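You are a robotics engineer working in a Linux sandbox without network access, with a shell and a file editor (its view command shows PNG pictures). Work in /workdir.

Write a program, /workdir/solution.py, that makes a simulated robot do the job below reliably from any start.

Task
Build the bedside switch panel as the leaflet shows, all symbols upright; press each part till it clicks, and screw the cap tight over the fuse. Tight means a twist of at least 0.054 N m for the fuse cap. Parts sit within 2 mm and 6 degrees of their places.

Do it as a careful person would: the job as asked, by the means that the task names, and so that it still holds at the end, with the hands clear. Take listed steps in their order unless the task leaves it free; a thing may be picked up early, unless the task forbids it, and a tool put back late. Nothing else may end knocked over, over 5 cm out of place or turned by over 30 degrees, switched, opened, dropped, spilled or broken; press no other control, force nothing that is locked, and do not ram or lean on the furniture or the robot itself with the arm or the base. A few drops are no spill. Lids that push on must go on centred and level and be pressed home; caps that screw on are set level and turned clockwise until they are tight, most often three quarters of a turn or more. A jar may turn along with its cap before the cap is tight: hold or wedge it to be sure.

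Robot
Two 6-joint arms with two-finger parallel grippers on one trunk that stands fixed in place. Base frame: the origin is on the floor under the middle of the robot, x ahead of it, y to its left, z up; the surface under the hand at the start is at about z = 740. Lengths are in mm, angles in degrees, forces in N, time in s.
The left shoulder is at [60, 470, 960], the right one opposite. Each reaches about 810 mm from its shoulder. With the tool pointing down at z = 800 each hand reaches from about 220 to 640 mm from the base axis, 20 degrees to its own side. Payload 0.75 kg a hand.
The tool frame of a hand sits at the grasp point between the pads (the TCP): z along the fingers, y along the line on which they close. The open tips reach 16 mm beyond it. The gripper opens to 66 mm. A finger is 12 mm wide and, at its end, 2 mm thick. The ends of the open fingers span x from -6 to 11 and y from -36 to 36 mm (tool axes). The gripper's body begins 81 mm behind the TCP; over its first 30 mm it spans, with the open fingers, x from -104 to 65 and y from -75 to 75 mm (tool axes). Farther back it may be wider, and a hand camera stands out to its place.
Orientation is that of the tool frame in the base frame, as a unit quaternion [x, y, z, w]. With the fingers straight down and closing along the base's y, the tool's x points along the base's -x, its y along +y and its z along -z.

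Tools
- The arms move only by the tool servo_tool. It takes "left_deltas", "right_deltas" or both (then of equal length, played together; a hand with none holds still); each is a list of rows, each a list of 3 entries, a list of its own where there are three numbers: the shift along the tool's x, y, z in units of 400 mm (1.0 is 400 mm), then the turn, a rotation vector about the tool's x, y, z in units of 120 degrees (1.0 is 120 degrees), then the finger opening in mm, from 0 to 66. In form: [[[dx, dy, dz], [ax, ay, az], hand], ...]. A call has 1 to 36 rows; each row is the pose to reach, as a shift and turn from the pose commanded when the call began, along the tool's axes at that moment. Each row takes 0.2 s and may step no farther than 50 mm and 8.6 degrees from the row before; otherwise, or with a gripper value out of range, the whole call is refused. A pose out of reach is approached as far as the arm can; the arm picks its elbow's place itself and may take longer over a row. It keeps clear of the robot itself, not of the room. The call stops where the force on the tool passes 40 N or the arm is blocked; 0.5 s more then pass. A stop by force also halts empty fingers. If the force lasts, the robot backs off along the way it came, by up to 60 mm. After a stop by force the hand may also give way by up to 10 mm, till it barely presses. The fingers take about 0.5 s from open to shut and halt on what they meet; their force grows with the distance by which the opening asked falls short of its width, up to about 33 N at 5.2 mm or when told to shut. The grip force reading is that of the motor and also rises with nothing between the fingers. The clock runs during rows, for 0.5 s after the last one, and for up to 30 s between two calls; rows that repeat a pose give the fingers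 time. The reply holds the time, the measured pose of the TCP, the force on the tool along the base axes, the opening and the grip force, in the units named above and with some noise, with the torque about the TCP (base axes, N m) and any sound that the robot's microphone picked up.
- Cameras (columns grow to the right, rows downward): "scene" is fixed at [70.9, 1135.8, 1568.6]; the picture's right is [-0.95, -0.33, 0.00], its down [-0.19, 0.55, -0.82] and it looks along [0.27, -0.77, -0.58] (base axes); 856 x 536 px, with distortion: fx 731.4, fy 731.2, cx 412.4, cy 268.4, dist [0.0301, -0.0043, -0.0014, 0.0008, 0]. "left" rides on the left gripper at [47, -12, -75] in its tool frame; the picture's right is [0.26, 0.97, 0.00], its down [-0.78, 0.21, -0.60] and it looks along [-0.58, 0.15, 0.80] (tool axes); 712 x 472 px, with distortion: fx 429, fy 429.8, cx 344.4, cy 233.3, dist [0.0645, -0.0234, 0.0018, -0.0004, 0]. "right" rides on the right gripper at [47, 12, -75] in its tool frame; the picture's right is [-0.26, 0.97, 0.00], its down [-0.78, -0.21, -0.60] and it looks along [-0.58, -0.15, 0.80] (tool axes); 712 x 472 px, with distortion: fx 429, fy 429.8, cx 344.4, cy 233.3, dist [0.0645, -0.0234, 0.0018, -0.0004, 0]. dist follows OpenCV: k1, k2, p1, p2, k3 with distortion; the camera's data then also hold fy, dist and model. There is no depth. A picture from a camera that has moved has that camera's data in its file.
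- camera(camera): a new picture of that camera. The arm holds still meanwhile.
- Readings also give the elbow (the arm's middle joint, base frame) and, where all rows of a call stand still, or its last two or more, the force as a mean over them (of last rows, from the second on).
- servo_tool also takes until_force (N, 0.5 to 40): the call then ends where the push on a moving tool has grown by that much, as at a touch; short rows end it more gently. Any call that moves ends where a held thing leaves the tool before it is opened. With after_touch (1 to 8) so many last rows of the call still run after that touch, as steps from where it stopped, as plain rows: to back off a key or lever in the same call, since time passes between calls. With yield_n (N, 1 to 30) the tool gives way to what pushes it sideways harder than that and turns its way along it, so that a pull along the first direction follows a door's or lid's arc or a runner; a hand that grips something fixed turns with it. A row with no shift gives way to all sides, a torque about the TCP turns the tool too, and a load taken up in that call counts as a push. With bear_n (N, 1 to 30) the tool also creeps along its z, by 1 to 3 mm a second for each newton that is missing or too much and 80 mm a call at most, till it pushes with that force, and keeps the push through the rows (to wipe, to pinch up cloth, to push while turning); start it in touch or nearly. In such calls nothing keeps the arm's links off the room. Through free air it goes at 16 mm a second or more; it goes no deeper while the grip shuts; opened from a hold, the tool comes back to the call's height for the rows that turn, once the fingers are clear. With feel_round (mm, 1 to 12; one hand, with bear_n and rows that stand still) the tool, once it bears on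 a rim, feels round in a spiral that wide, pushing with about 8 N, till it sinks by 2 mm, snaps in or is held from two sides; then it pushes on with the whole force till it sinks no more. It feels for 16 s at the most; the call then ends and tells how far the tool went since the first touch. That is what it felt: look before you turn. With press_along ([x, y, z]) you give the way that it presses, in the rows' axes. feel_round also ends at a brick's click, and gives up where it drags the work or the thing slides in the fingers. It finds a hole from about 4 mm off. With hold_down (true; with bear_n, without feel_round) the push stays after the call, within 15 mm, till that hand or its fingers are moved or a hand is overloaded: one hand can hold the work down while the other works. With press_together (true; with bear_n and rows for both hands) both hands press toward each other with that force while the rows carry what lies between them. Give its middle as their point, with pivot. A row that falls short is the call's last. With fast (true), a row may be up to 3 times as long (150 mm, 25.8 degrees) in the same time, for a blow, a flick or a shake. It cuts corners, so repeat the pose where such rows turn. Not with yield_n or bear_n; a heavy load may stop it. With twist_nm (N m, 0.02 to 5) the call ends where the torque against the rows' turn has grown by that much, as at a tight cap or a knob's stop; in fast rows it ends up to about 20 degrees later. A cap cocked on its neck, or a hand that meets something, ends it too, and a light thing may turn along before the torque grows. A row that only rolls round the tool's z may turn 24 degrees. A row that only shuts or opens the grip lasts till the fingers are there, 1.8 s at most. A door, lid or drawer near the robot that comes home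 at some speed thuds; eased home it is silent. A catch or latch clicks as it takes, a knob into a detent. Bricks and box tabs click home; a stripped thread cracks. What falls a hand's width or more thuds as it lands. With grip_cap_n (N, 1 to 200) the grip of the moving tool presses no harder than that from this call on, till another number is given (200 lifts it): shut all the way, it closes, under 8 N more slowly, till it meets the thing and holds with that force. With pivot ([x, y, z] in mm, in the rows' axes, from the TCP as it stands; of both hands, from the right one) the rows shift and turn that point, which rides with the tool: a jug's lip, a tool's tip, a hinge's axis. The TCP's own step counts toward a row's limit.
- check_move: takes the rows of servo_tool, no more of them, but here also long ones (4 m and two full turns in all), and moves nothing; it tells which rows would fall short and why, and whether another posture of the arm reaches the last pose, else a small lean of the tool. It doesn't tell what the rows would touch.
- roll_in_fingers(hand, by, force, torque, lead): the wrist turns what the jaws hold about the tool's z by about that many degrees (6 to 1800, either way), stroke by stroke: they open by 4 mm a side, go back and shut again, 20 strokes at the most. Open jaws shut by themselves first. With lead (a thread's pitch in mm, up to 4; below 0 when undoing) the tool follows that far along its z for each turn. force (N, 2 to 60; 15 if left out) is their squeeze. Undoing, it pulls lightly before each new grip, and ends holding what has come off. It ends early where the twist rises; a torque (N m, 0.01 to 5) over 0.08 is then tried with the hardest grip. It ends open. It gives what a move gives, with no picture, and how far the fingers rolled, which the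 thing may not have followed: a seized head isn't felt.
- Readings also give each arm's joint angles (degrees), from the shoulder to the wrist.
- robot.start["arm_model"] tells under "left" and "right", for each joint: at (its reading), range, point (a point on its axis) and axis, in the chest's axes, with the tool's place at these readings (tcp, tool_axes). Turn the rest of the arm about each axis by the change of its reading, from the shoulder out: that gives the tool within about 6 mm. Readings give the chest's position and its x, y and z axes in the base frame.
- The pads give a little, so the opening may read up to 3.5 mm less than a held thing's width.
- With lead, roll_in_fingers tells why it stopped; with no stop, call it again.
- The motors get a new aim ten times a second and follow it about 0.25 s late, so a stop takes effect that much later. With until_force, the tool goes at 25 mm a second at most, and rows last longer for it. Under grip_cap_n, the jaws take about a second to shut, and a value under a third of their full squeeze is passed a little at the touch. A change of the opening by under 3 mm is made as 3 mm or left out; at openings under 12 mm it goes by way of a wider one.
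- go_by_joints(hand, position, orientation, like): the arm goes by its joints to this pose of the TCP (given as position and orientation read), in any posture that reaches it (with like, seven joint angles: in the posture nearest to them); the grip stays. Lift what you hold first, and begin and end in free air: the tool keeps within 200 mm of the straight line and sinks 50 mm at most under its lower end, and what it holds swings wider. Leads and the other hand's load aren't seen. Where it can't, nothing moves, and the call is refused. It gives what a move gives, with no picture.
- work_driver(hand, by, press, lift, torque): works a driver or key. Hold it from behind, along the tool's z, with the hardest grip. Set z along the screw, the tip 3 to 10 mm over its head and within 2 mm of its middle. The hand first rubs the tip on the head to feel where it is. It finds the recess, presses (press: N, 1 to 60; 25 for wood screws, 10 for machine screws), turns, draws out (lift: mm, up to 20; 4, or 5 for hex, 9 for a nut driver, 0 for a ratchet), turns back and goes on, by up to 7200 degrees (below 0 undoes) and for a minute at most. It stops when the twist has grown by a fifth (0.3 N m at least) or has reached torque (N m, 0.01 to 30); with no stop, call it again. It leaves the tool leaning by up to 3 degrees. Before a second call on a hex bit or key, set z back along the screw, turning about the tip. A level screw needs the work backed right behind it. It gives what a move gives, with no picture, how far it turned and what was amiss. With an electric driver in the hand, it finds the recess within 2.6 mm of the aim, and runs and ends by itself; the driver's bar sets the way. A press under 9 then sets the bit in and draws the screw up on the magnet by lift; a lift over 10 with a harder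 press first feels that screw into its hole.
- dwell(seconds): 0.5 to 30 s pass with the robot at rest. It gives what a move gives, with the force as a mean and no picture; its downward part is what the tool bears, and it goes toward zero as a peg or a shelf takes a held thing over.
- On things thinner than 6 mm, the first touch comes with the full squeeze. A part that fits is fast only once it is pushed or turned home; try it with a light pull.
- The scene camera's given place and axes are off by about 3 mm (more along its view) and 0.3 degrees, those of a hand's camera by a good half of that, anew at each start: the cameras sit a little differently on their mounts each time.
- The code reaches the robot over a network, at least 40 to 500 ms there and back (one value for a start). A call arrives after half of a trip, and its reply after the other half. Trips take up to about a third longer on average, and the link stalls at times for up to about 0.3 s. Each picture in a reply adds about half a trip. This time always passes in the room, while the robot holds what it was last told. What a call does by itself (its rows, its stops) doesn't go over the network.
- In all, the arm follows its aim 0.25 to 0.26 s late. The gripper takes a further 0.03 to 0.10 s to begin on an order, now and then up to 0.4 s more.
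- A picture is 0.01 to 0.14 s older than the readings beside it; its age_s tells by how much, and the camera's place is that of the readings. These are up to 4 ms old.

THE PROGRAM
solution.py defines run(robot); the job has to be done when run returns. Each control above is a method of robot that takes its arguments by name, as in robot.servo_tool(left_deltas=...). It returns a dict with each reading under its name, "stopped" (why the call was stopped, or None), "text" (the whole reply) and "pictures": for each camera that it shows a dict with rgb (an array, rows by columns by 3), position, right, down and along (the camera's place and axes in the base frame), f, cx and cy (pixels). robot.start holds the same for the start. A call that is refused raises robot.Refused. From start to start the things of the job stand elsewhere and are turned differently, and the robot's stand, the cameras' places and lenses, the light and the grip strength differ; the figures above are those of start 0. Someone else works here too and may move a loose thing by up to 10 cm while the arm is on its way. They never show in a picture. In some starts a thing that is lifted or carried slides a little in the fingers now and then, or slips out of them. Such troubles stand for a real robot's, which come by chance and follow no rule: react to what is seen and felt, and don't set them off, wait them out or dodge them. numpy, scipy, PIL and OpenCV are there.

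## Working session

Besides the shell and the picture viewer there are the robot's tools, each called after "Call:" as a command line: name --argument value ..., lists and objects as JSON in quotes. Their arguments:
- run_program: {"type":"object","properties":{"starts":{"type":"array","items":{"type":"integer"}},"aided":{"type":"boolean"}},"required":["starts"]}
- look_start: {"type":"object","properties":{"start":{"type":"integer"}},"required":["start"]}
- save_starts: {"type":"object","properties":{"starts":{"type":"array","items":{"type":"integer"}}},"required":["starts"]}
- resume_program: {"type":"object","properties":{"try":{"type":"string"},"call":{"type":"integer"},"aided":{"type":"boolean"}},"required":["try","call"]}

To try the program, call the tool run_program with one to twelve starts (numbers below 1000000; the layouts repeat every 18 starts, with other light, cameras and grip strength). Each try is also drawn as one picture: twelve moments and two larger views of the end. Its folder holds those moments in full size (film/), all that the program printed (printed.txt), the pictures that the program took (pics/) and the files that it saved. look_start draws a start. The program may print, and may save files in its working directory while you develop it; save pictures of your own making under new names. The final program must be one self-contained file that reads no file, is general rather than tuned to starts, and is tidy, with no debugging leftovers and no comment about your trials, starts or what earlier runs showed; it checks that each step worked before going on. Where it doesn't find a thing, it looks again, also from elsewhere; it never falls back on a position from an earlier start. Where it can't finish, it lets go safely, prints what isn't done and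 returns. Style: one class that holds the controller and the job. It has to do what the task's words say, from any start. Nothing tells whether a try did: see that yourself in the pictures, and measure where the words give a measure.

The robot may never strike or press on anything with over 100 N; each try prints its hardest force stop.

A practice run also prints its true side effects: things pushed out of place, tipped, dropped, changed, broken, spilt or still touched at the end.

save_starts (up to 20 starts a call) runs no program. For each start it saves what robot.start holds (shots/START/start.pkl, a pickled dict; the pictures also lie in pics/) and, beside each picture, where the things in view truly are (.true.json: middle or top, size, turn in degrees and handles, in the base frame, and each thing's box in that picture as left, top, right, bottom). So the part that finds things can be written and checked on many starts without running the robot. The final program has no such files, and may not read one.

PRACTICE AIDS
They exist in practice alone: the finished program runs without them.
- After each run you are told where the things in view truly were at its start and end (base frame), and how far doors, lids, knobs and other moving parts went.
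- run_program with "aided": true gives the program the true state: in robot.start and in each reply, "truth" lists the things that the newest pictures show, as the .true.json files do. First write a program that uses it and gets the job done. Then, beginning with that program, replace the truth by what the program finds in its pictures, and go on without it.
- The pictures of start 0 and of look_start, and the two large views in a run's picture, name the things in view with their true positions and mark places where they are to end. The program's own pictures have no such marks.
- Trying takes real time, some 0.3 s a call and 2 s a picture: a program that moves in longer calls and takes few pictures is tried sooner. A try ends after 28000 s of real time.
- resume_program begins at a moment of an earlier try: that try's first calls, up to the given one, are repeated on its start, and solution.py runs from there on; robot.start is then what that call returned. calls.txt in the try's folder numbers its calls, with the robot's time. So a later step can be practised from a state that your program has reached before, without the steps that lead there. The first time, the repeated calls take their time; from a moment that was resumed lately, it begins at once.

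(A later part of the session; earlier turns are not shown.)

```bash
cd /workdir && grep -n "not as it was" runs/095_start85/log.txt; wc -l runs/095_start85/log.txt; N=$(grep -n "not as it was" runs/095_start85/log.txt | head -1 | cut -d: -f1); sed -n "$((N-70)),$((N+90))p" runs/095_start85/log.txt | cut -c1-220
```

```text
397:#785 !! SETBACK <run_path>.Setback: the panel is not as it was
424 runs/095_start85/log.txt
#595     slide push 0.0 miss [0.5 -0.7 1.5] F [1.2 -0.2 3.1] w 43.9
#596     slide push 0.0 miss [0.4 -0.9 2.1] F [1.2 -1.1 2.9] w 43.9
#597     slide push 2.0 miss [0.2 -1.0 2.5] F [-5.8 11.7 6.4] w 43.9
#598     slide push 7.0 miss [0.5 -1.0 2.4] F [-0.1 -0.6 16.2] w 43.9
#599     slide push 12.0 miss [0.6 -1.0 2.3] F [2.5 -3.7 20.8] w 43.9
#600     heard: snap
#600     slide push 17.0 miss [0.4 -0.3 1.5] F [-0.6 2.6 24.0] w 43.9
#603 ==== cover real 1124 sim 957
#603   plan cover right lean 24 q [19.0 61.0 50.0 21.0 55.0 -69.0] -> None 1.6s
#606   observe cover True 0.86/322 [638.2 -182.7 0.0] y-106.1 t0.0  moved 0.7 0.1 | true cover d=[-1.8 -0.7 -0.2] y-106 t0 z740.0
#612 ==== insert cover real 1138 sim 973
#614   hold cover w 23.1 0.94/193 [-0.4 0.6 0.4 0.1 0.0 0.1] | true cover d=[-1.6 -0.0 0.7] y-92 t0 z814.0
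#614   aim 0.78/224 panel moved [-0.4 -0.0 0.5 -0.0 0.0 0.1]
#615     slide push 0.0 miss [-0.8 -0.7 0.3] F [-2.5 -1.2 1.0] w 23.1
#616     slide push 0.0 miss [0.4 -1.2 -1.8] F [4.5 4.6 -0.9] w 23.1
#617     slide push 0.0 miss [-0.1 -1.2 -1.0] F [-2.7 -3.5 -3.0] w 23.1
#618     slide push 0.0 miss [0.1 -0.5 0.8] F [-4.2 -6.9 0.1] w 23.1
#619     slide push 0.0 miss [0.5 -0.8 0.3] F [-5.1 -6.5 0.4] w 23.1
#620     slide push 0.0 miss [0.7 0.2 0.6] F [1.2 1.9 -0.3] w 23.1
#621     slide push 0.0 miss [0.6 0.8 1.7] F [0.8 -0.4 2.0] w 23.1
#629   aloft cover True 0.86/698 off [0.2 0.5 2.1 0.1 0.0 -0.2] | true cover d=[-1.6 -0.5 0.5] y-93 t0 z795.0
#629   aim 0.80/1998 panel moved [0.1 0.4 0.5 0.2 0.0 -0.0]
#633     slide push 2.0 miss [-0.1 0.5 2.6] F [-0.9 -3.0 9.6] w 0.0
#634     slide push 2.0 miss [0.1 0.6 2.6] F [0.9 -0.3 5.9] w 0.0
#635     slide push 7.0 miss [-0.1 0.5 2.5] F [0.6 1.2 8.9] w 0.0
#636     heard: snap
#636     slide push 12.0 miss [-0.2 0.2 1.2] F [-2.1 -5.3 21.6] w 0.0
#638    press_on [0.0 0.0 63.2] gap 1.2 13 1
#638 ==== fuse real 1177 sim 1008
#638   plan fuse right lean 25 q [41.0 41.0 89.0 -35.0 48.0 99.0] -> None 0.1s
#640   observe block True 0.87/45 [448.2 -224.4 -0.0] y85.0 t0.0  moved 0.3 0.1 | true fuse d=[-45.8 2.6 -11.0] y-95 t0 z744.0
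#640   observe fuse True 0.87/45 [491.9 -228.1 4.0] y85.0 t0.0  moved 0.2 124.5 | true fuse d=[-2.1 -1.1 0.5] y-95 t0 z744.0
#640   plan fuse right lean 25 q [41.0 42.0 87.0 -34.0 52.0 102.0] -> None 0.1s
#645 ==== insert fuse real 1186 sim 1017
#647   hold fuse w 4.0 0.70/63 [0.1 -0.7 0.1 0.1 1.9 -0.0] | true fuse d=[-1.4 -0.5 -0.1] y-51 t1 z822.0
#647   aim 0.74/390 panel moved [-0.3 -0.2 1.7 0.1 0.2 0.1]
#648     slide push 0.0 miss [0.6 -0.2 -0.8] F [-2.7 -6.8 1.2] w 4.0
#649     slide push 0.0 miss [0.6 -0.4 -0.6] F [2.2 4.8 -2.8] w 4.0
#650     slide push 0.0 miss [0.6 0.2 -0.8] F [3.4 10.3 -3.5] w 4.0
#651     slide push 0.0 miss [-0.2 -0.3 2.6] F [-3.5 -5.6 7.1] w 4.0
#652     slide push 0.0 miss [0.8 0.5 -0.1] F [-0.8 -2.1 2.3] w 4.0
#653     slide push 0.0 miss [1.1 1.4 1.5] F [0.8 2.9 1.5] w 4.0
#654     slide push 0.0 miss [0.7 0.4 -0.2] F [0.7 0.7 2.8] w 4.0
#658   aim 0.80/781 panel moved [0.4 0.1 0.8 0.2 0.0 -0.2]
#658   check fuse True | true fuse d=[-1.1 0.2 0.1] y-57 t0 z798.0
#658 ==== cap real 1210 sim 1034
#658   plan cap right lean 0 q [38.0 60.0 49.0 -3.0 69.0 79.0] -> None 0.1s
#660   observe cap True 0.68/77 [519.3 -129.1 0.0] y-100.0 t0.0 known moved 0.6 4.5 | true cap d=[-1.7 -1.1 0.5] y-159 t0 z740.0
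#660   plan cap right lean 0 q [38.0 60.0 50.0 -3.0 69.0 64.0] -> None 0.1s
#665 ==== insert cap real 1218 sim 1044
#667   hold cap w 15.8 0.60/51 [0.4 0.7 0.7 -0.0 -0.1 0.1] | true cap d=[-2.7 0.6 -0.7] y46 t1 z836.0
#667   aim 0.82/357 panel moved [0.1 -0.7 0.2 -0.3 -0.2 0.1]
#668     slide push 0.0 miss [-1.5 -0.3 -2.8] F [-3.7 -5.8 0.1] w 15.8
#669     slide push 0.0 miss [0.8 0.1 0.4] F [-1.6 -1.6 -2.8] w 15.8
#670     slide push 0.0 miss [-0.7 0.9 0.5] F [3.3 6.2 -1.6] w 15.8
#671     slide push 0.0 miss [1.0 0.5 0.5] F [0.9 1.1 3.1] w 15.8
#672     slide push 0.0 miss [-0.2 0.5 0.8] F [5.5 9.6 -3.1] w 15.8
#673     slide push 0.0 miss [1.4 -0.6 1.0] F [-2.4 -3.9 1.3] w 15.8
#674     slide push 0.0 miss [-0.5 0.3 0.3] F [1.3 1.1 2.2] w 15.5
#674 ==== turn cap real 1244 sim 1059
#698   aim 0.61/156 panel moved [-0.8 -1.3 0.3 -0.2 0.2 -0.4]
#704   aim 0.70/227 panel moved [-0.4 0.3 0.7 -0.1 -0.1 -0.5]
#706    regrip w 15.5 -> 15.8 q6 -150 | true cap d=[-2.5 0.6 -3.2] y138 t0 z811.0
#732   aim 0.77/145 panel moved [-0.0 0.2 1.1 -0.0 0.1 0.1]
#738   aim 0.68/208 panel moved [-0.2 -0.6 0.6 -0.2 -0.1 0.1]
#742    regrip w 15.8 -> 16.5 q6 -149 | true cap d=[-2.8 -0.3 -1.2] y-154 t0 z810.0
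#768   aim 0.79/123 panel moved [0.2 0.3 0.8 -0.1 0.0 -0.2]
#773   aim 0.68/212 panel moved [-0.5 -0.0 0.7 -0.2 -0.1 -0.1]
#777    regrip w 16.5 -> 15.5 q6 -149 | true cap d=[-2.7 0.2 -0.2] y-78 t0 z809.0
#785   aim 0.33/247 panel moved [-0.0 -1.0 1.4 -0.2 -0.0 -1.9]
#785 !! SETBACK <run_path>.Setback: the panel is not as it was
#792   observe base True 0.82/3180 [365.4 32.8 0.0] y-98.0 t0.0  moved 2.6 4.6 | true base d=[-2.1 -0.1 15.8] y-98 t0 z740.0
#792 ==== take cap real 1505 sim 1205
#792   plan cap right lean 0 q [60.0 43.0 69.0 -3.0 67.0 61.0] -> None 0.1s
#795   find cap False [329.3 -19.8 68.3] y-93.4 t0.0
#795   observe cap False 0.35/70 [329.3 -19.8 68.3] y-93.4 t0.0 known moved 0.0 0.0 | true cap d=[5.3 -1.8 -0.2] y-142 t0 z808.0
#893 !! SETBACK <run_path>.Setback: it is nowhere to be seen
#985 !! SETBACK <run_path>.Setback: it is nowhere to be seen
#1077 !! SETBACK <run_path>.Setback: it is nowhere to be seen
#1173   find cap False [665.3 -616.2 8.8] y-74.1 t90.0
#1173   observe cap False 0.11/143 [665.3 -616.2 8.8] y-74.1 t90.0  moved 0.0 0.0 | true knob d=[234.7 -485.1 1.8] y52 t0 z740.0
#1173 !! SETBACK <run_path>.Setback: it is nowhere to be seen
#1269   find cap False [660.2 -596.7 8.8] y105.0 t90.0
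#1269   observe cap False 0.10/143 [660.2 -596.7 8.8] y105.0 t90.0  moved 0.0 0.0 | true knob d=[234.7 -483.8 1.8] y52 t0 z740.0
#1269 !! SETBACK <run_path>.Setback: it is nowhere to be seen
#1365   find cap False [661.6 -598.3 8.8] y107.3 t90.0
#1365   observe cap False 0.10/143 [661.6 -598.3 8.8] y107.3 t90.0  moved 0.0 0.0 | true knob d=[236.4 -485.3 1.8] y52 t0 z740.0
#1365 !! SETBACK <run_path>.Setback: it is nowhere to be seen
#1457 !! SETBACK <run_path>.Setback: it is nowhere to be seen
#1549 !! SETBACK <run_path>.Setback: it is nowhere to be seen
#1645   find cap False [665.2 -611.1 8.8] y-73.2 t90.0
#1645   observe cap False 0.08/144 [665.2 -611.1 8.8] y-73.2 t90.0  moved 0.0 0.0 | true knob d=[234.5 -480.0 1.8] y52 t0 z740.0
#1645 !! SETBACK <run_path>.Setback: it is nowhere to be seen
#1645 ==== clearing the hands real 2634 sim 2265
#1648 FINAL ['knob [32.6 -105.6 -69.1] 150'] 0.83
#1648 ==== end real 2639 sim 2271
#1648 cpu 340 rss 676
#1648 ==== end real 2639 sim 2271
```

```bash
cd /workdir && ls runs/095_start85 | head -30; sed -n 772,790p runs/095_start85/calls.txt | cut -c1-420; cat devwrap.py | head -150
```

```text
calls.txt
ck_0.pkl
ck_119.pkl
ck_136.pkl
ck_1645.pkl
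ck_1648.pkl
ck_169.pkl
ck_177.pkl
ck_193.pkl
ck_207.pkl
ck_221.pkl
ck_229.pkl
ck_246.pkl
ck_253.pkl
ck_270.pkl
ck_283.pkl
ck_289.pkl
ck_305.pkl
ck_318.pkl
ck_331.pkl
ck_337.pkl
ck_354.pkl
ck_363.pkl
ck_382.pkl
ck_389.pkl
ck_414.pkl
ck_427.pkl
ck_432.pkl
ck_450.pkl
ck_460.pkl
772 1180.6 s servo_tool
773 1180.7 s camera
774 1181.7 s servo_tool
775 1182.4 s servo_tool
776 1183.2 s servo_tool
777 1184.6 s servo_tool
778 1185.5 s servo_tool
779 1186.5 s servo_tool
780 1187.5 s servo_tool
781 1188.6 s servo_tool
782 1189.5 s servo_tool
783 1190.5 s servo_tool
784 1192.1 s servo_tool
785 1192.2 s camera
786 1197.2 s servo_tool
787 1200.6 s servo_tool
788 1200.7 s camera
789 1202.6 s servo_tool
790 1202.7 s camera
"development wrapper: logging, truth comparison, checkpoints"
import sys,os,pickle,time,copy,traceback
sys.path.insert(0,'/workdir')
np.set_printoptions(suppress=True,linewidth=220,formatter={'float':'{:.1f}'.format})
NAME={'switch panel base':'base','grid frame':'frame','cover plate':'cover','fuse block':'block','light switch':'light','lamp switch':'lamp','cooling switch':'cooling','privacy switch':'privacy','housekeeping switch':'housekeeping','charger module':'charger','socket module':'socket','fuse holder':'holder','fan regulator':'regulator','regulator knob':'knob','fuse cap':'cap','fuse':'fuse'}
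SLIDES=4
class Stop(Exception): pass
class Spy:
    def __init__(s,robot): s.r=robot; s.start=robot.start; s.n=0; s.truth=None; s.wait=0; s.Refused=robot.Refused
    def __getattr__(s,name):
        def call(**k):
            s.n+=1; t=time.time(); r=getattr(s.r,name)(**k); s.wait+=time.time()-t
            if name=='camera': s.truth=r.get('truth'); s.shot=r['pictures'][k['camera']]
            if r.get('stopped'): LOG('   STOPPED',r['stopped'][:150])
            for l in r['text'].split('\n'):
                if l.startswith('heard') or 'out of reach' in l: LOG('   ',l[:160])
            return r
        return call
FLOG=open('log.txt','w')
def LOG(*a): print('#%d'%SPY.n,*a,file=FLOG,flush=True)
def tp(p): return '%s y%.1f t%.1f'%(p[:3,3]-[0,0,740],heading(p) if abs(p[2,2])>.5 else np.degrees(np.arctan2(-p[1,2],-p[0,2])),np.degrees(np.arccos(np.clip(p[2,2],-1,1)))) if p is not None else None
def small(t): return Record(**{k:v for k,v in vars(t).items() if k!='shape'})
class Dev(PanelBuilder):
    def save(s,tag):
        if getattr(s,'saved',None)==SPY.n and tag!='end': return
        s.saved=SPY.n
        pickle.dump({k:v for k,v in vars(s).items() if k not in('robot',)},open('ck_%d.pkl'%SPY.n,'wb')); LOG('====',tag,'real %.0f sim %.0f'%(time.time()-T0,s.reply['time_s']))
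    def snap(s,hand):
        p=super().snap(hand); p.n=SPY.n; sh=SPY.shot
        os.makedirs('d',exist_ok=True); cv2.imwrite('d/%04d.png'%SPY.n,sh['rgb'][...,::-1])
        pickle.dump(dict(hand=hand,shot={k:v for k,v in sh.items() if k!='rgb'},arms=copy.deepcopy({h:Record(**{k:(v if k!='held' else v and [t is v for t in s.things].index(True)) for k,v in vars(a).items()}) for h,a in s.arms.items()}),things=[small(t) for t in s.things],truth=SPY.truth),open('d/%04d.pkl'%SPY.n,'wb'))
        return p
    def tr(s,t):
        if not SPY.truth or t.pose is None: return ''
        l=[x for x in SPY.truth if x['name'] in NAME]
        if not l: return ''
        x=min(l,key=lambda x:norm(x['centre']-centre(t))+10*(NAME[x['name']]!=t.kind)); return '| true %s d=%s y%d t%d z%s'%(NAME[x['name']],centre(t)-x['centre'],x['yaw'],x['tilt'],x['foot_top_z'][0])
    def fit_near(s,*a,**k):
        f=super().fit_near(*a,**k); s.fits=getattr(s,'fits',[])+[f]; return f
    def plan_drag(s):
        p=super().plan_drag(); LOG('  drag',p.hand,p.grip[:3,3],'->',tp(p.spot[-1])); return p
    def fit(s,*a,**k):
        s.lastfit=f=super().fit(*a,**k); s.topfit=max(getattr(s,'topfit',f),f,key=lambda f:f.share); return f
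    def calibrate_by(s,pictures,things,rough=False):
        r=super().calibrate_by(pictures,things,rough); LOG('calibrate',len(r[0]),'share %.2f'%r[1],[tp(t.pose) for t in things]); return r
    def find(s,t,pictures,region,odd=False):
        r=super().find(t,pictures,region,odd); LOG('  find',t.kind,r,tp(t.pose)); return r
    def observe(s,t,pictures):
        b=t.pose; s.fits=[]; r=super().observe(t,pictures); s.lastfit=max(s.fits,key=lambda f:f.share) if s.fits else s.lastfit; LOG('  observe',t.kind,r,'%.2f/%d'%(s.lastfit.share,s.lastfit.count),tp(t.pose),'known' if t.known else '','moved %.1f %.1f'%apart(b,t.pose) if t.pose is not None else '',s.tr(t)); return r
    def plan(s,t,aside=()):
        t0=time.time(); p=super().plan(t,aside); LOG('  plan',t.kind,p.hand,'lean %.0f'%np.degrees(np.arccos(np.clip(-(t.pose@p.grip)[2,2],-1,1))),'q',s.angles(p.hand,t.pose@p.grip).round(),'->',tp(p.spot),'%.1fs'%(time.time()-t0)); return p
    def strays(s,hand):
        r=super().strays(hand); LOG('  strays',r); return r
    def plan_nudge(s,t):
        r=super().plan_nudge(t); LOG('  nudge',t.kind,r[0],tp(r[1]),tp(r[2])); return r
    def hindrance(s,t):
        r=super().hindrance(t); LOG('  hindrance of',t.kind,r and r.kind); return r
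    def choose_berth(s):
        b=super().choose_berth(); LOG('berth',tp(b)); return b
    def check_hold(s,hand,*k):
        a=s.arms[hand]; g=a.grip; s.topfit=Record(share=-1); p=super().check_hold(hand,*k); s.lastfit=s.topfit; LOG('  hold',a.held.kind,'w',a.width,'%.2f/%d'%(s.lastfit.share,s.lastfit.count),to_vector(inv(g)@a.grip),s.tr(a.held)); return p
    def see_panel(s,picture,part,**k):
        b=s.panel.pose
        try: return super().see_panel(picture,part,**k)
        finally: LOG('  aim','%.2f/%d'%(s.lastfit.share,s.lastfit.count),'panel moved',to_vector(inv(b)@s.lastfit.pose))
    def find_aloft(s,t,hand,guess):
        t0=time.time(); r=super().find_aloft(t,hand,guess); LOG('  aloft',t.kind,bool(r),'%.2f/%d'%(s.lastfit.share,s.lastfit.count),'off',to_vector(inv(s.panel.pose@t.seat)@t.pose) if r else '',s.tr(t)); return r
    def fingers(s,hand,*a,**k):
        r=super().fingers(hand,*a,**k)
        if SLIDES>4: LOG('    fingers',r)
        return r
    def wiggle(s,hand,pose,down,across):
        r=super().wiggle(hand,pose,down,across); LOG('    wiggle',across,'miss',s.miss(hand,pose),'F',s.arms[hand].force); return r
    def press_on(s,hand,point,*a):
        r=super().press_on(hand,point,*a); LOG('   press_on',point,'gap %.1f'%r,s.snaps,s.pops); return r
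    def turn_cap(s,hand,*a):
        s.save('turn cap'); s.tw=[]; r=super().turn_cap(hand,*a); LOG('   turned',r,' '.join('%d'%round(100*x) for x in s.tw)); s.tw=None; return r
    def take_cap_anew(s,hand,way):
        w=s.arms[hand].width; tw,s.tw=getattr(s,'tw',None),None; r=super().take_cap_anew(hand,way); s.tw=tw
        LOG('   regrip w %.1f -> %.1f q6 %.0f'%(w,s.arms[hand].width,s.arms[hand].q[5]),s.tr(s.part('cap'))); return r
    def follow(s,hand,*a,**k):
        r=super().follow(hand,*a,**k)
        if getattr(s,'tw',None) is not None: s.tw.append(s.arms[hand].twist)
        return r
    def fuse_is_in(s,hand):
        r=super().fuse_is_in(hand); LOG('  check fuse',r,s.tr(s.part('fuse'))); return r
    def insert(s,t,hand):
        s.save('insert '+t.kind); return super().insert(t,hand)
    def retire(s):
        super().retire(); LOG('FINAL',verdict(SPY.truth),'%.2f'%s.lastfit.share)
    def slide(s,hand,pose,*a,**k):
        r=super().slide(hand,pose,*a,**k); arm=s.arms[hand]
        if k.get('step',25)<=SLIDES: LOG('    slide push',norm(k.get('push',0)),'miss',((s.tool(hand)-pose)@[0,0,TIP,1])[:3],'F',arm.force,'w',arm.width)
        return r
    def attempt(s,what,step,*a,**k):
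        s.save(what)
        if what==STOP_AT: raise Stop()
        return super().attempt(what,step,*a,**k)
    def take(s,t,choose):
        s.save('take '+t.kind); return super().take(t,choose)
    def report(s,what,setback):
        LOG('!! SETBACK',traceback.format_exc().split('\n')[-2]); s.nset=getattr(s,'nset',0)+1; print(what,setback)
        if isinstance(setback,Stop): raise setback
        if not isinstance(setback,Setback): LOG(traceback.format_exc()[-900:])
        if s.nset>MAX_SETBACKS: raise Stop()
def verdict(truth):
    if not truth: return ''
    b=[x for x in truth if x['name']=='switch panel base']
    if not b: return 'no base'
    P=shift(*b[0]['centre'][:2],TABLE)@turn('z',b[0]['yaw']); out=[]
    for k,seat in LEAFLET:
        c=apply(P@seat,SHAPES[k].middle)[0]; l=[x for x in truth if NAME.get(x['name'])==k]
        if not l: out.append(k+' unseen'); continue
        x=min(l,key=lambda x:norm(x['centre']-c)); d=x['centre']-c; dy=wrap(x['yaw']-b[0]['yaw'])
        if norm(d[:2])>2.5 or abs(d[2])>1.3 or x['tilt']>3 or (k not in ROUND+('cover',) and abs(dy)>4): out.append('%s %s %d'%(k,d,dy))
    return out
def refresh(J):
    seats={id(t):s for t,(k,s) in zip(J.parts,LEAFLET)}
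    for t in J.things[1:]: t.shape=SHAPES[t.kind]; t.seat=seats.get(id(t))
def run(robot):
    global SPY,T0
    SPY=Spy(robot); T0=time.time(); COV=set(); M=sys.monitoring; FN=PanelBuilder.run.__code__.co_filename
    def hit(code,line):
        if code.co_filename==FN: COV.add(line)
        return M.DISABLE
    M.use_tool_id(1,'cov'); M.register_callback(1,M.events.LINE,hit); M.set_events(1,M.events.LINE)
    if RESUME:
        J=Dev.__new__(Dev); vars(J).update(pickle.load(open('/workdir/runs/'+RESUME,'rb'))); J.robot=SPY; SPY.n=int(RESUME.split('_')[-1][:-4]); J.brim=getattr(J,'brim',250); [vars(a).setdefault(k,[]) for a in J.arms.values() for k in('barred','missed')]; J.pops=getattr(J,'pops',0); J.snaps=getattr(J,'snaps',sum(p.fitted and p.kind not in('fuse','cap') for p in J.parts)); J.blocked=getattr(J,'blocked',None); J.setbacks=J.nset=0; [setattr(a,'errors',np.insert(a.errors,10,[0,0])) for a in J.arms.values() if len(a.errors)==16]; refresh(J); J.carve([])
    else: J=Dev(SPY)
    try:
        if SCRIPT: SCRIPT(J)
        else: J.run()
    except Stop: print('stopped')
    except Exception: LOG('CRASH',traceback.format_exc()[-1500:]); print('CRASH')
    finally:
        import resource; pickle.dump(COV,open('cov.pkl','wb')); J.save('end'); LOG('cpu %.0f rss %d'%(time.process_time(),resource.getrusage(0).ru_maxrss/1000)); J.save('end')
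```

```bash
cd /workdir && N=$(grep -n "insert cap" runs/095_start86/log.txt | head -1 | cut -d: -f1); sed -n "$N,\$p" runs/095_start86/log.txt | cut -c1-200 | head -120; for s in 82 86 87; do echo == $s; N=$(grep -n "insert cover" runs/095_start$s/log.txt | head -1 | cut -d: -f1); sed -n "$N,$((N+22))p" runs/095_start$s/log.txt | cut -c1-170; done
```

```text
#824 ==== insert cap real 1690 sim 1506
#827   hold cap w 16.5 0.64/64 [1.2 0.2 -1.0 0.0 -0.0 0.0] | true cap d=[-2.6 1.6 -1.1] y162 t0 z835.0
#827   aim 0.67/367 panel moved [0.1 -0.6 0.6 0.0 -0.1 0.1]
#828     slide push 0.0 miss [-0.2 0.4 -0.9] F [0.3 1.1 2.9] w 16.5
#829     slide push 0.0 miss [-0.0 -0.1 -1.8] F [3.1 4.7 -3.1] w 16.5
#830     slide push 0.0 miss [-0.3 -0.6 -1.0] F [2.5 2.0 -3.4] w 16.5
#831     slide push 0.0 miss [0.5 0.7 0.1] F [0.6 0.6 1.8] w 16.5
#832     slide push 0.0 miss [-0.4 -0.5 -0.1] F [-0.2 1.0 -1.1] w 16.5
#833     slide push 0.0 miss [-0.7 0.1 0.0] F [0.9 -0.5 -0.3] w 16.5
#834     slide push 0.0 miss [0.8 0.2 0.7] F [0.5 1.0 2.5] w 16.5
#834 ==== turn cap real 1714 sim 1524
#849   aim 0.65/342 panel moved [1.1 0.3 1.0 -0.0 0.0 -0.0]
#854   aim 0.60/241 panel moved [-0.3 -0.7 1.3 -0.1 0.0 0.1]
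#858    regrip w 16.2 -> 15.5 q6 -145 | true cap d=[-2.4 0.9 -4.2] y-6 t0 z812.0
#861    turned 192 -2 -4 -1 -5 -2 -2 -6 2 -4 0 7 3 6 4 9 6
#867     slide push 2.0 miss [-0.3 -0.1 3.5] F [-2.4 -2.8 13.3] w 0.0
#868     slide push 2.0 miss [-0.2 -0.0 3.5] F [-2.4 -3.2 15.4] w 0.0
#870    press_on [56.2 -35.0 87.3] gap 3.5 12 0
#873   aim 0.67/263 panel moved [-0.2 -0.2 0.6 -0.3 -0.0 -0.1]
#877   aim 0.68/117 panel moved [0.4 0.1 0.9 0.0 0.1 0.4]
#881    regrip w 34.0 -> 15.5 q6 144 | true cap d=[-2.1 0.5 -4.2] y-40 t0 z812.0
#881 ==== turn cap real 1801 sim 1594
#900    turned 222 -8 -4 1 1 1 3 -4 1 1 3 -6 3 4 -5 1 0 1 2 1
#900 !! SETBACK <run_path>.Setback: it does not take the thread
#902   hold cap w 15.2 0.68/50 [-6.6 -1.2 -12.1 -3.4 21.9 -2.0] | true cap d=[-1.6 -1.9 -11.5] y-27 t0 z763.0
#905     slide push 0.0 miss [-1.1 0.8 -1.7] F [1.7 0.1 2.1] w 15.2
#907 ==== take cap real 1873 sim 1635
#907   plan cap right lean 0 q [40.0 35.0 101.0 -4.0 44.0 126.0] -> None 0.1s
#909   observe cap True 0.70/77 [400.0 -195.8 0.0] y65.1 t0.0 known moved 3.6 5.1 | true cap d=[-2.0 0.2 0.5] y-34 t0 z740.0
#909   plan cap right lean 0 q [40.0 35.0 100.0 -4.0 44.0 117.0] -> None 0.1s
#915 ==== insert cap real 1882 sim 1646
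#918   hold cap w 16.2 0.66/64 [0.7 0.2 -0.5 0.0 -0.0 0.3] | true cap d=[-2.7 2.0 -1.2] y-147 t0 z835.0
#918   aim 0.74/367 panel moved [0.8 -0.6 0.9 -0.0 -0.1 -0.5]
#919     slide push 0.0 miss [0.3 -0.3 0.2] F [0.6 0.8 2.8] w 16.2
#920     slide push 0.0 miss [0.5 1.3 0.4] F [0.8 0.5 2.3] w 16.2
#921     slide push 0.0 miss [0.2 1.1 -0.2] F [4.9 7.5 -2.5] w 16.2
#922     slide push 0.0 miss [-0.3 0.5 0.9] F [-3.2 -4.4 -0.8] w 16.2
#923     slide push 0.0 miss [-0.2 0.2 0.4] F [0.2 0.3 2.7] w 16.2
#923 ==== turn cap real 1908 sim 1663
#946   aim 0.59/138 panel moved [0.8 -1.4 0.4 -0.1 -0.0 -0.1]
#952   aim 0.64/230 panel moved [-0.6 0.1 1.1 -0.1 -0.0 -0.5]
#956    regrip w 16.2 -> 15.8 q6 -145 | true cap d=[-2.0 1.0 -3.2] y-42 t0 z811.0
#982   aim 0.69/128 panel moved [1.0 -0.4 1.1 -0.0 0.1 0.1]
#988   aim 0.65/242 panel moved [-0.2 -0.2 1.2 -0.1 0.0 -0.4]
#991    regrip w 15.8 -> 16.2 q6 -144 | true cap d=[-2.8 1.4 -1.2] y36 t0 z810.0
#1017   aim 0.66/126 panel moved [1.0 -0.7 0.8 -0.0 0.1 0.2]
#1022   aim 0.64/226 panel moved [-0.4 0.0 0.9 -0.1 -0.0 -0.3]
#1026    regrip w 16.2 -> 16.5 q6 -144 | true cap d=[-2.6 1.8 -0.2] y105 t0 z809.0
#1035   aim 0.75/256 panel moved [0.5 0.3 0.6 -0.1 -0.1 -0.0]
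#1040   aim 0.64/243 panel moved [-0.1 -0.3 1.1 -0.1 0.1 0.1]
#1044    regrip w 16.5 -> 16.2 q6 -144 | true cap d=[-2.7 1.4 -0.2] y26 t0 z808.0
#1047    turned 948 4 3 1 0 9 1 6 5 3 5 4 5 0 11 0 -2 -1 0 -1 2 0 8 3 5 -2 -2 5 1 -1 7 -1 4 0 -3 2 5 10 -2 8 2 8 1 7 -3 8 7 -1 4 -6 5 -5 4 -3 -2 -1 0 -6 -3 1 1 6 -2 9 -4 5 -1 7 -3 -1 8 -1 6 -4 2 5 23 
#1052     slide push 2.0 miss [-0.9 -0.9 -0.2] F [-0.1 -0.6 10.7] w 0.0
#1053     slide push 2.0 miss [-1.0 -0.9 -0.1] F [3.6 5.4 -0.9] w 0.0
#1054     slide push 7.0 miss [-0.6 -0.6 -0.1] F [-1.0 0.5 6.0] w 0.0
#1056    press_on [56.2 -35.0 87.3] gap -0.1 12 0
#1056 ==== knob real 2202 sim 1849
#1056   plan knob right lean 12 q [24.0 36.0 98.0 -18.0 49.0 116.0] -> None 0.1s
#1058   observe knob True 0.66/90 [469.0 -340.9 -0.0] y8.6 t0.0 known moved 1.9 4.6 | true knob d=[-2.0 1.1 0.5] y63 t0 z740.0
#1058   plan knob right lean 12 q [25.0 35.0 101.0 -20.0 46.0 109.0] -> None 0.1s
#1063 ==== insert knob real 2214 sim 1865
#1065   hold knob w 22.1 0.61/75 [-1.0 0.3 0.7 -0.0 -0.1 0.1] | true knob d=[-1.5 0.6 0.5] y140 t0 z834.0
#1065   aim 0.64/225 panel moved [1.6 -0.9 1.3 0.1 -0.0 -0.7]
#1066     slide push 0.0 miss [1.7 -1.5 -0.6] F [-1.6 -2.5 1.4] w 22.1
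#1067     slide push 0.0 miss [-2.1 0.3 -0.4] F [-1.6 -1.3 -2.0] w 22.1
#1068     slide push 0.0 miss [-0.3 -0.8 -0.1] F [2.4 2.9 -1.2] w 22.1
#1069     slide push 0.0 miss [1.0 1.2 0.4] F [0.0 -0.1 3.1] w 22.1
#1070     slide push 0.0 miss [0.8 0.3 -0.6] F [0.5 1.0 2.7] w 22.1
#1071     slide push 2.0 miss [0.3 -0.0 0.1] F [-4.6 -6.9 3.9] w 22.1
#1072     slide push 7.0 miss [0.7 0.4 -0.1] F [-4.8 -4.5 11.4] w 22.1
#1073     slide push 12.0 miss [0.5 0.3 -0.1] F [4.9 5.9 7.5] w 22.1
#1074     slide push 17.0 miss [0.3 -0.1 -0.2] F [3.9 5.1 13.9] w 22.1
#1075     heard: snap
#1075     slide push 22.0 miss [0.4 0.1 -1.3] F [-5.0 -6.5 25.8] w 22.1
#1078 ==== clearing the hands real 2248 sim 1885
#1081 FINAL [] 0.82
#1081 ==== end real 2253 sim 1889
#1081 cpu 202 rss 660
#1081 ==== end real 2253 sim 1889
== 82
#590 ==== insert cover real 1257 sim 1072
#592   hold cover w 23.0 0.94/167 [-0.9 -0.3 0.7 -0.0 0.3 0.1] | true cover d=[0.1 0.8 -0.0] y-91 t0 z819.0
#592   aim 0.68/236 panel moved [1.9 -1.4 0.7 -0.0 -0.0 0.2]
#593     slide push 0.0 miss [2.6 0.2 -1.0] F [0.4 1.7 1.4] w 23.0
#594     slide push 0.0 miss [1.1 -2.0 -3.2] F [8.3 12.9 -5.5] w 23.0
#595     slide push 0.0 miss [0.3 -1.6 -2.5] F [5.5 8.4 -4.7] w 23.0
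#596     slide push 0.0 miss [-0.4 0.2 2.1] F [1.1 0.8 1.8] w 23.0
#597     slide push 0.0 miss [-0.6 0.4 0.2] F [-3.7 -3.6 0.3] w 23.0
#598     slide push 0.0 miss [-1.1 0.4 0.2] F [-0.6 -0.1 -1.3] w 23.0
#599     slide push 0.0 miss [0.2 0.5 0.8] F [-4.2 -5.7 2.4] w 23.0
#607   aloft cover True 0.72/683 off [-1.3 1.4 3.2 -0.1 -1.0 -0.1] | true cover d=[0.5 2.5 1.6] y-92 t0 z795.0
#607   aim 0.87/1983 panel moved [-0.6 1.3 1.0 -0.0 0.0 0.1]
#611     slide push 2.0 miss [-0.3 -0.3 2.2] F [0.1 -2.4 8.5] w 0.0
#612     slide push 2.0 miss [-0.1 0.1 2.3] F [-8.3 -14.9 2.8] w 0.0
#613     slide push 7.0 miss [0.2 -0.0 2.1] F [0.8 1.4 8.0] w 0.0
#614     slide push 12.0 miss [0.0 0.2 2.1] F [-5.3 -11.1 16.4] w 0.0
#615     slide push 17.0 miss [0.0 0.1 2.1] F [-1.1 -3.1 13.8] w 0.0
#616     slide push 22.0 miss [-0.0 -0.1 2.2] F [-2.3 -4.7 14.6] w 0.0
#617     heard: snap
#617     slide push 27.0 miss [-0.0 -0.7 1.6] F [-6.0 -11.1 28.3] w 0.0
#619    press_on [0.0 0.0 63.2] gap 1.6 12 0
#619 ==== fuse real 1311 sim 1115
#619   plan fuse right lean 25 q [37.0 37.0 97.0 31.0 54.0 -108.0] -> None 0.1s
== 86
#773 ==== insert cover real 1586 sim 1415
#775   hold cover w 23.1 0.78/140 [-1.0 0.7 -0.1 0.1 0.5 0.4] | true cover d=[-2.0 2.1 0.5] y-89 t0 z819.0
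#775   aim 0.62/201 panel moved [0.7 -0.4 0.9 -0.0 -0.3 0.2]
#776     slide push 0.0 miss [1.4 -1.5 -0.4] F [-0.1 0.3 1.4] w 23.1
#777     slide push 0.0 miss [-0.0 -0.4 -0.3] F [0.5 0.9 -1.5] w 23.1
#778     slide push 0.0 miss [-0.6 0.3 -0.3] F [0.8 0.6 1.6] w 23.1
#779     slide push 0.0 miss [0.1 -1.2 -0.7] F [-3.8 -4.6 0.5] w 23.1
#780     slide push 0.0 miss [0.4 -0.1 0.7] F [-4.9 -7.1 -0.7] w 23.1
#781     slide push 0.0 miss [0.1 -0.4 0.5] F [0.4 1.1 1.3] w 23.1
#789   aloft cover True 0.77/661 off [-0.6 1.5 2.1 0.0 -0.2 -0.2] | true cover d=[-1.0 1.5 0.5] y-89 t0 z795.0
#789   aim 0.78/1975 panel moved [-0.6 1.3 0.7 0.2 -0.0 -0.1]
#793     slide push 2.0 miss [-0.9 -1.5 2.3] F [-2.6 -4.3 8.4] w 0.0
#794     slide push 2.0 miss [-0.8 -1.4 2.3] F [-7.5 -10.1 3.3] w 0.0
#795     slide push 7.0 miss [-0.9 -1.3 2.1] F [-5.8 -8.6 9.9] w 0.0
#796     slide push 12.0 miss [-0.7 -1.3 2.0] F [-6.1 -9.0 18.1] w 0.0
#797     heard: snap
#797     slide push 17.0 miss [-0.9 -1.6 1.2] F [-6.8 -10.7 23.5] w 0.0
#799    press_on [0.0 0.0 63.2] gap 1.2 12 0
#799 ==== fuse real 1634 sim 1456
#799   plan fuse right lean 25 q [0.0 32.0 106.0 -34.0 52.0 124.0] -> None 0.1s
#801   observe block True 0.90/75 [407.1 -545.0 0.0] y65.5 t0.0  moved 2.1 0.1 | true block d=[-1.9 1.0 0.0] y-115 t0 z740.0
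#801   observe fuse True 0.90/75 [447.3 -563.3 4.0] y65.5 t0.0  moved 2.2 112.2 | true fuse d=[-1.7 0.7 0.5] y-115 t0 z744.0
#801   plan fuse right lean 25 q [0.0 32.0 107.0 -34.0 51.0 123.0] -> None 0.1s
== 87
#694 ==== insert cover real 1472 sim 1276
#696   hold cover w 23.1 0.87/128 [0.1 -0.4 -0.1 -0.1 -0.2 -0.1] | true cover d=[1.8 -1.9 0.4] y-89 t0 z819.0
#696   aim 0.62/276 panel moved [1.6 -1.4 0.6 0.3 -0.2 -0.3]
#697     slide push 0.0 miss [1.0 1.6 -0.1] F [8.9 11.6 -3.8] w 23.1
#698     slide push 0.0 miss [0.9 0.7 -1.2] F [8.0 11.2 -5.2] w 23.1
#699     slide push 0.0 miss [1.2 0.6 -0.8] F [8.0 11.8 -4.3] w 23.1
#700     slide push 0.0 miss [0.7 -0.2 -0.5] F [7.3 8.9 -3.1] w 23.1
#701     slide push 0.0 miss [0.5 -1.4 -1.2] F [-1.9 -2.0 -2.6] w 23.1
#702     slide push 0.0 miss [0.3 -1.8 -1.3] F [2.0 1.8 -0.8] w 23.1
#703     slide push 0.0 miss [0.1 -0.7 2.1] F [-6.0 -9.6 -0.1] w 23.1
#711   aloft cover True 0.80/1110 off [0.6 -0.2 10.8 -0.0 -0.1 -0.2] | true cover d=[2.3 -1.4 0.2] y-90 t0 z804.0
#711   aim 0.77/1627 panel moved [0.0 1.2 1.0 0.1 -0.1 0.3]
#715     slide push 3.0 miss [-0.6 -1.1 -6.4] F [1.2 2.4 2.4] w 0.0
#716     slide push 5.655151534572733 miss [-1.3 1.1 -1.5] F [-9.8 -13.9 5.2] w 0.0
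#723   aloft cover True 0.86/756 off [-0.4 0.3 2.2 -0.1 -0.1 -0.1] | true cover d=[2.1 -1.4 0.6] y-89 t0 z795.0
#723   aim 0.80/2013 panel moved [-0.2 -0.1 1.0 0.0 0.0 0.0]
#726     slide push 2.0 miss [-0.7 -0.9 1.8] F [-6.1 -9.5 9.3] w 0.0
#727     slide push 2.0 miss [-0.5 -0.6 1.8] F [-8.0 -14.0 6.6] w 0.0
#728     slide push 7.0 miss [-0.3 0.2 1.8] F [-0.2 -2.2 12.5] w 0.0
#729     slide push 12.0 miss [-0.2 -0.0 1.7] F [-2.0 -3.0 18.6] w 0.0
#730     heard: snap
#730     slide push 17.0 miss [-0.2 -0.4 0.7] F [-2.3 -3.4 24.4] w 0.0
#732    press_on [0.0 0.0 63.2] gap 0.7 12 0
```

```bash
cd /workdir && for f in $(ls -d runs/0[6-9]*_start*/log.txt); do grep -H "turned [0-9]" $f | awk '{n=NF; s=""; for(i=(n-11>4?n-11:4);i<=n;i++) s=s" "$i; split($1,a,"/"); print a[2], $3, "n="n-3, "..." s}'; done | tail -70
```

```text
062_start13 1284 n=107 ... 6 3 1 2 6 4 6 8 16 9 22 37
062_start16 948 n=79 ... 0 -4 1 -2 -2 3 5 7 18 23 31 19
062_start17 924 n=77 ... -1 -1 3 5 5 0 3 5 15 7 38 32
064_start17 936 n=78 ... 3 0 0 5 0 3 7 10 11 28 19 40
064_start2 948 n=79 ... -1 6 0 3 1 2 9 8 12 29 16 32
064_start3 996 n=83 ... -1 4 4 6 7 3 5 11 26 16 34 30
066_start4 1512 n=126 ... 3 0 -2 -3 2 1 2 8 16 20 22 30
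066_start6 936 n=78 ... 7 1 2 3 -1 1 5 7 21 34 25 31
067_start15 948 n=79 ... 0 2 2 0 -1 -4 9 10 14 23 18 35
067_start7 948 n=79 ... 3 0 4 0 3 0 0 13 26 33 21 30
067_start9 936 n=78 ... 4 1 8 -1 7 3 2 5 21 36 22 28
068_start10 948 n=79 ... 0 0 6 2 2 -1 4 8 28 30 13 36
068_start12 984 n=82 ... 8 -4 3 4 6 3 10 12 24 31 18 38
068_start33 948 n=79 ... 3 0 2 5 2 -1 6 14 32 28 14 35
069_start14 960 n=80 ... 1 5 4 -1 -2 -4 6 11 28 21 33 25
069_start19 972 n=81 ... -1 1 -1 -1 1 -1 7 5 23 28 25 32
069_start22 960 n=80 ... 7 9 2 7 1 3 7 3 19 32 19 33
069_start26 948 n=79 ... -4 1 4 -1 0 4 6 14 29 32 22 34
070_start18 948 n=79 ... 0 0 -2 -2 1 -3 3 8 16 39 20 36
070_start23 936 n=78 ... 1 1 1 -4 6 3 5 9 13 16 32 17
071_start32 960 n=80 ... 6 4 -1 -2 2 -2 6 14 31 23 34 32
071_start34 948 n=79 ... 1 4 -4 6 -1 4 8 8 19 23 36 31
071_start35 948 n=79 ... 2 0 4 0 -2 3 5 8 35 32 25 18
072_start36 1212 n=101 ... 1 1 2 7 1 5 6 10 24 22 29 15
072_start37 960 n=80 ... 5 4 4 0 2 6 6 8 34 17 37 33
072_start38 948 n=79 ... 6 -3 -1 -4 4 2 7 10 28 28 23 35
073_start29 936 n=78 ... 7 -1 3 0 3 4 6 6 14 23 13 33
073_start39 936 n=78 ... 4 -2 7 2 0 -2 2 5 29 29 17 36
073_start40 1164 n=97 ... 2 2 0 0 3 5 6 7 23 16 36 23
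073_start41 948 n=79 ... -2 2 -2 -2 2 -1 8 6 15 26 19 31
074_start43 948 n=79 ... 0 3 -2 6 2 -1 8 10 25 25 37 19
074_start44 948 n=79 ... 1 3 4 5 3 -2 5 14 27 34 27 18
076_start42 936 n=78 ... 0 5 4 0 0 0 7 8 16 44 21 23
076_start45 960 n=80 ... 4 3 4 -4 3 -1 9 8 22 37 20 24
076_start46 948 n=79 ... 3 3 1 1 3 2 10 11 18 37 28 24
076_start47 960 n=80 ... -1 0 7 5 5 6 6 9 19 30 20 32
078_start49 936 n=78 ... 6 1 -2 -3 6 5 9 9 24 25 30 26
078_start52 960 n=80 ... -3 -2 0 7 2 -2 7 3 17 29 15 34
078_start53 948 n=79 ... 2 0 3 3 5 3 2 8 21 28 18 33
083_start53 948 n=79 ... -1 -2 2 3 -3 -1 6 10 26 32 28 26
084_start55 948 n=79 ... 3 1 7 6 3 2 2 6 28 25 37 15
084_start56 948 n=79 ... 4 2 5 8 2 0 4 7 20 19 41 23
084_start57 948 n=79 ... 1 0 4 4 -1 -2 4 7 37 27 19 38
084_start58 948 n=79 ... -1 -3 4 1 2 3 5 18 38 33 19 33
085_start59 936 n=78 ... 4 3 3 8 0 4 6 8 25 28 17 32
085_start60 948 n=79 ... 2 3 -1 4 0 -3 6 9 19 13 31 18
085_start62 960 n=80 ... -1 2 2 2 4 -1 5 13 22 19 22 34
086_start61 948 n=79 ... 1 5 2 4 5 6 3 10 22 20 35 25
086_start63 948 n=79 ... -2 3 5 -1 3 5 4 6 29 33 28 53
086_start64 948 n=79 ... 2 -2 3 7 0 -3 5 10 34 17 32 15
086_start65 936 n=78 ... 5 -1 1 5 3 2 9 9 11 32 24 32
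087_start66 936 n=78 ... 6 1 1 5 0 4 2 13 13 19 38 27
087_start67 960 n=80 ... 2 4 3 -1 -2 3 7 13 14 31 15 33
087_start68 936 n=78 ... 7 5 1 6 4 4 6 10 15 36 27 23
087_start69 948 n=79 ... 1 1 0 2 3 2 3 8 15 26 13 34
091_start76 948 n=79 ... -4 0 3 0 -2 2 7 10 36 34 29 12
091_start78 936 n=78 ... -4 -1 3 3 -2 1 10 11 17 34 40 30
091_start79 960 n=80 ... 7 5 2 2 4 6 7 10 19 33 19 29
091_start80 948 n=79 ... 3 2 -2 1 -1 5 8 11 29 18 31 33
092_start76 924 n=77 ... 8 -2 7 3 0 3 -3 0 -1 6 8 42
095_start82 948 n=79 ... 1 1 -1 4 3 4 7 14 20 32 31 22
095_start86 192 n=16 ... -2 -2 -6 2 -4 0 7 3 6 4 9 6
095_start86 222 n=19 ... 1 1 3 -6 3 4 -5 1 0 1 2 1
095_start86 948 n=79 ... -3 -1 8 -1 6 -4 2 5 23 36 26 24
095_start87 972 n=81 ... 2 7 3 1 6 1 8 16 15 28 28 17
```

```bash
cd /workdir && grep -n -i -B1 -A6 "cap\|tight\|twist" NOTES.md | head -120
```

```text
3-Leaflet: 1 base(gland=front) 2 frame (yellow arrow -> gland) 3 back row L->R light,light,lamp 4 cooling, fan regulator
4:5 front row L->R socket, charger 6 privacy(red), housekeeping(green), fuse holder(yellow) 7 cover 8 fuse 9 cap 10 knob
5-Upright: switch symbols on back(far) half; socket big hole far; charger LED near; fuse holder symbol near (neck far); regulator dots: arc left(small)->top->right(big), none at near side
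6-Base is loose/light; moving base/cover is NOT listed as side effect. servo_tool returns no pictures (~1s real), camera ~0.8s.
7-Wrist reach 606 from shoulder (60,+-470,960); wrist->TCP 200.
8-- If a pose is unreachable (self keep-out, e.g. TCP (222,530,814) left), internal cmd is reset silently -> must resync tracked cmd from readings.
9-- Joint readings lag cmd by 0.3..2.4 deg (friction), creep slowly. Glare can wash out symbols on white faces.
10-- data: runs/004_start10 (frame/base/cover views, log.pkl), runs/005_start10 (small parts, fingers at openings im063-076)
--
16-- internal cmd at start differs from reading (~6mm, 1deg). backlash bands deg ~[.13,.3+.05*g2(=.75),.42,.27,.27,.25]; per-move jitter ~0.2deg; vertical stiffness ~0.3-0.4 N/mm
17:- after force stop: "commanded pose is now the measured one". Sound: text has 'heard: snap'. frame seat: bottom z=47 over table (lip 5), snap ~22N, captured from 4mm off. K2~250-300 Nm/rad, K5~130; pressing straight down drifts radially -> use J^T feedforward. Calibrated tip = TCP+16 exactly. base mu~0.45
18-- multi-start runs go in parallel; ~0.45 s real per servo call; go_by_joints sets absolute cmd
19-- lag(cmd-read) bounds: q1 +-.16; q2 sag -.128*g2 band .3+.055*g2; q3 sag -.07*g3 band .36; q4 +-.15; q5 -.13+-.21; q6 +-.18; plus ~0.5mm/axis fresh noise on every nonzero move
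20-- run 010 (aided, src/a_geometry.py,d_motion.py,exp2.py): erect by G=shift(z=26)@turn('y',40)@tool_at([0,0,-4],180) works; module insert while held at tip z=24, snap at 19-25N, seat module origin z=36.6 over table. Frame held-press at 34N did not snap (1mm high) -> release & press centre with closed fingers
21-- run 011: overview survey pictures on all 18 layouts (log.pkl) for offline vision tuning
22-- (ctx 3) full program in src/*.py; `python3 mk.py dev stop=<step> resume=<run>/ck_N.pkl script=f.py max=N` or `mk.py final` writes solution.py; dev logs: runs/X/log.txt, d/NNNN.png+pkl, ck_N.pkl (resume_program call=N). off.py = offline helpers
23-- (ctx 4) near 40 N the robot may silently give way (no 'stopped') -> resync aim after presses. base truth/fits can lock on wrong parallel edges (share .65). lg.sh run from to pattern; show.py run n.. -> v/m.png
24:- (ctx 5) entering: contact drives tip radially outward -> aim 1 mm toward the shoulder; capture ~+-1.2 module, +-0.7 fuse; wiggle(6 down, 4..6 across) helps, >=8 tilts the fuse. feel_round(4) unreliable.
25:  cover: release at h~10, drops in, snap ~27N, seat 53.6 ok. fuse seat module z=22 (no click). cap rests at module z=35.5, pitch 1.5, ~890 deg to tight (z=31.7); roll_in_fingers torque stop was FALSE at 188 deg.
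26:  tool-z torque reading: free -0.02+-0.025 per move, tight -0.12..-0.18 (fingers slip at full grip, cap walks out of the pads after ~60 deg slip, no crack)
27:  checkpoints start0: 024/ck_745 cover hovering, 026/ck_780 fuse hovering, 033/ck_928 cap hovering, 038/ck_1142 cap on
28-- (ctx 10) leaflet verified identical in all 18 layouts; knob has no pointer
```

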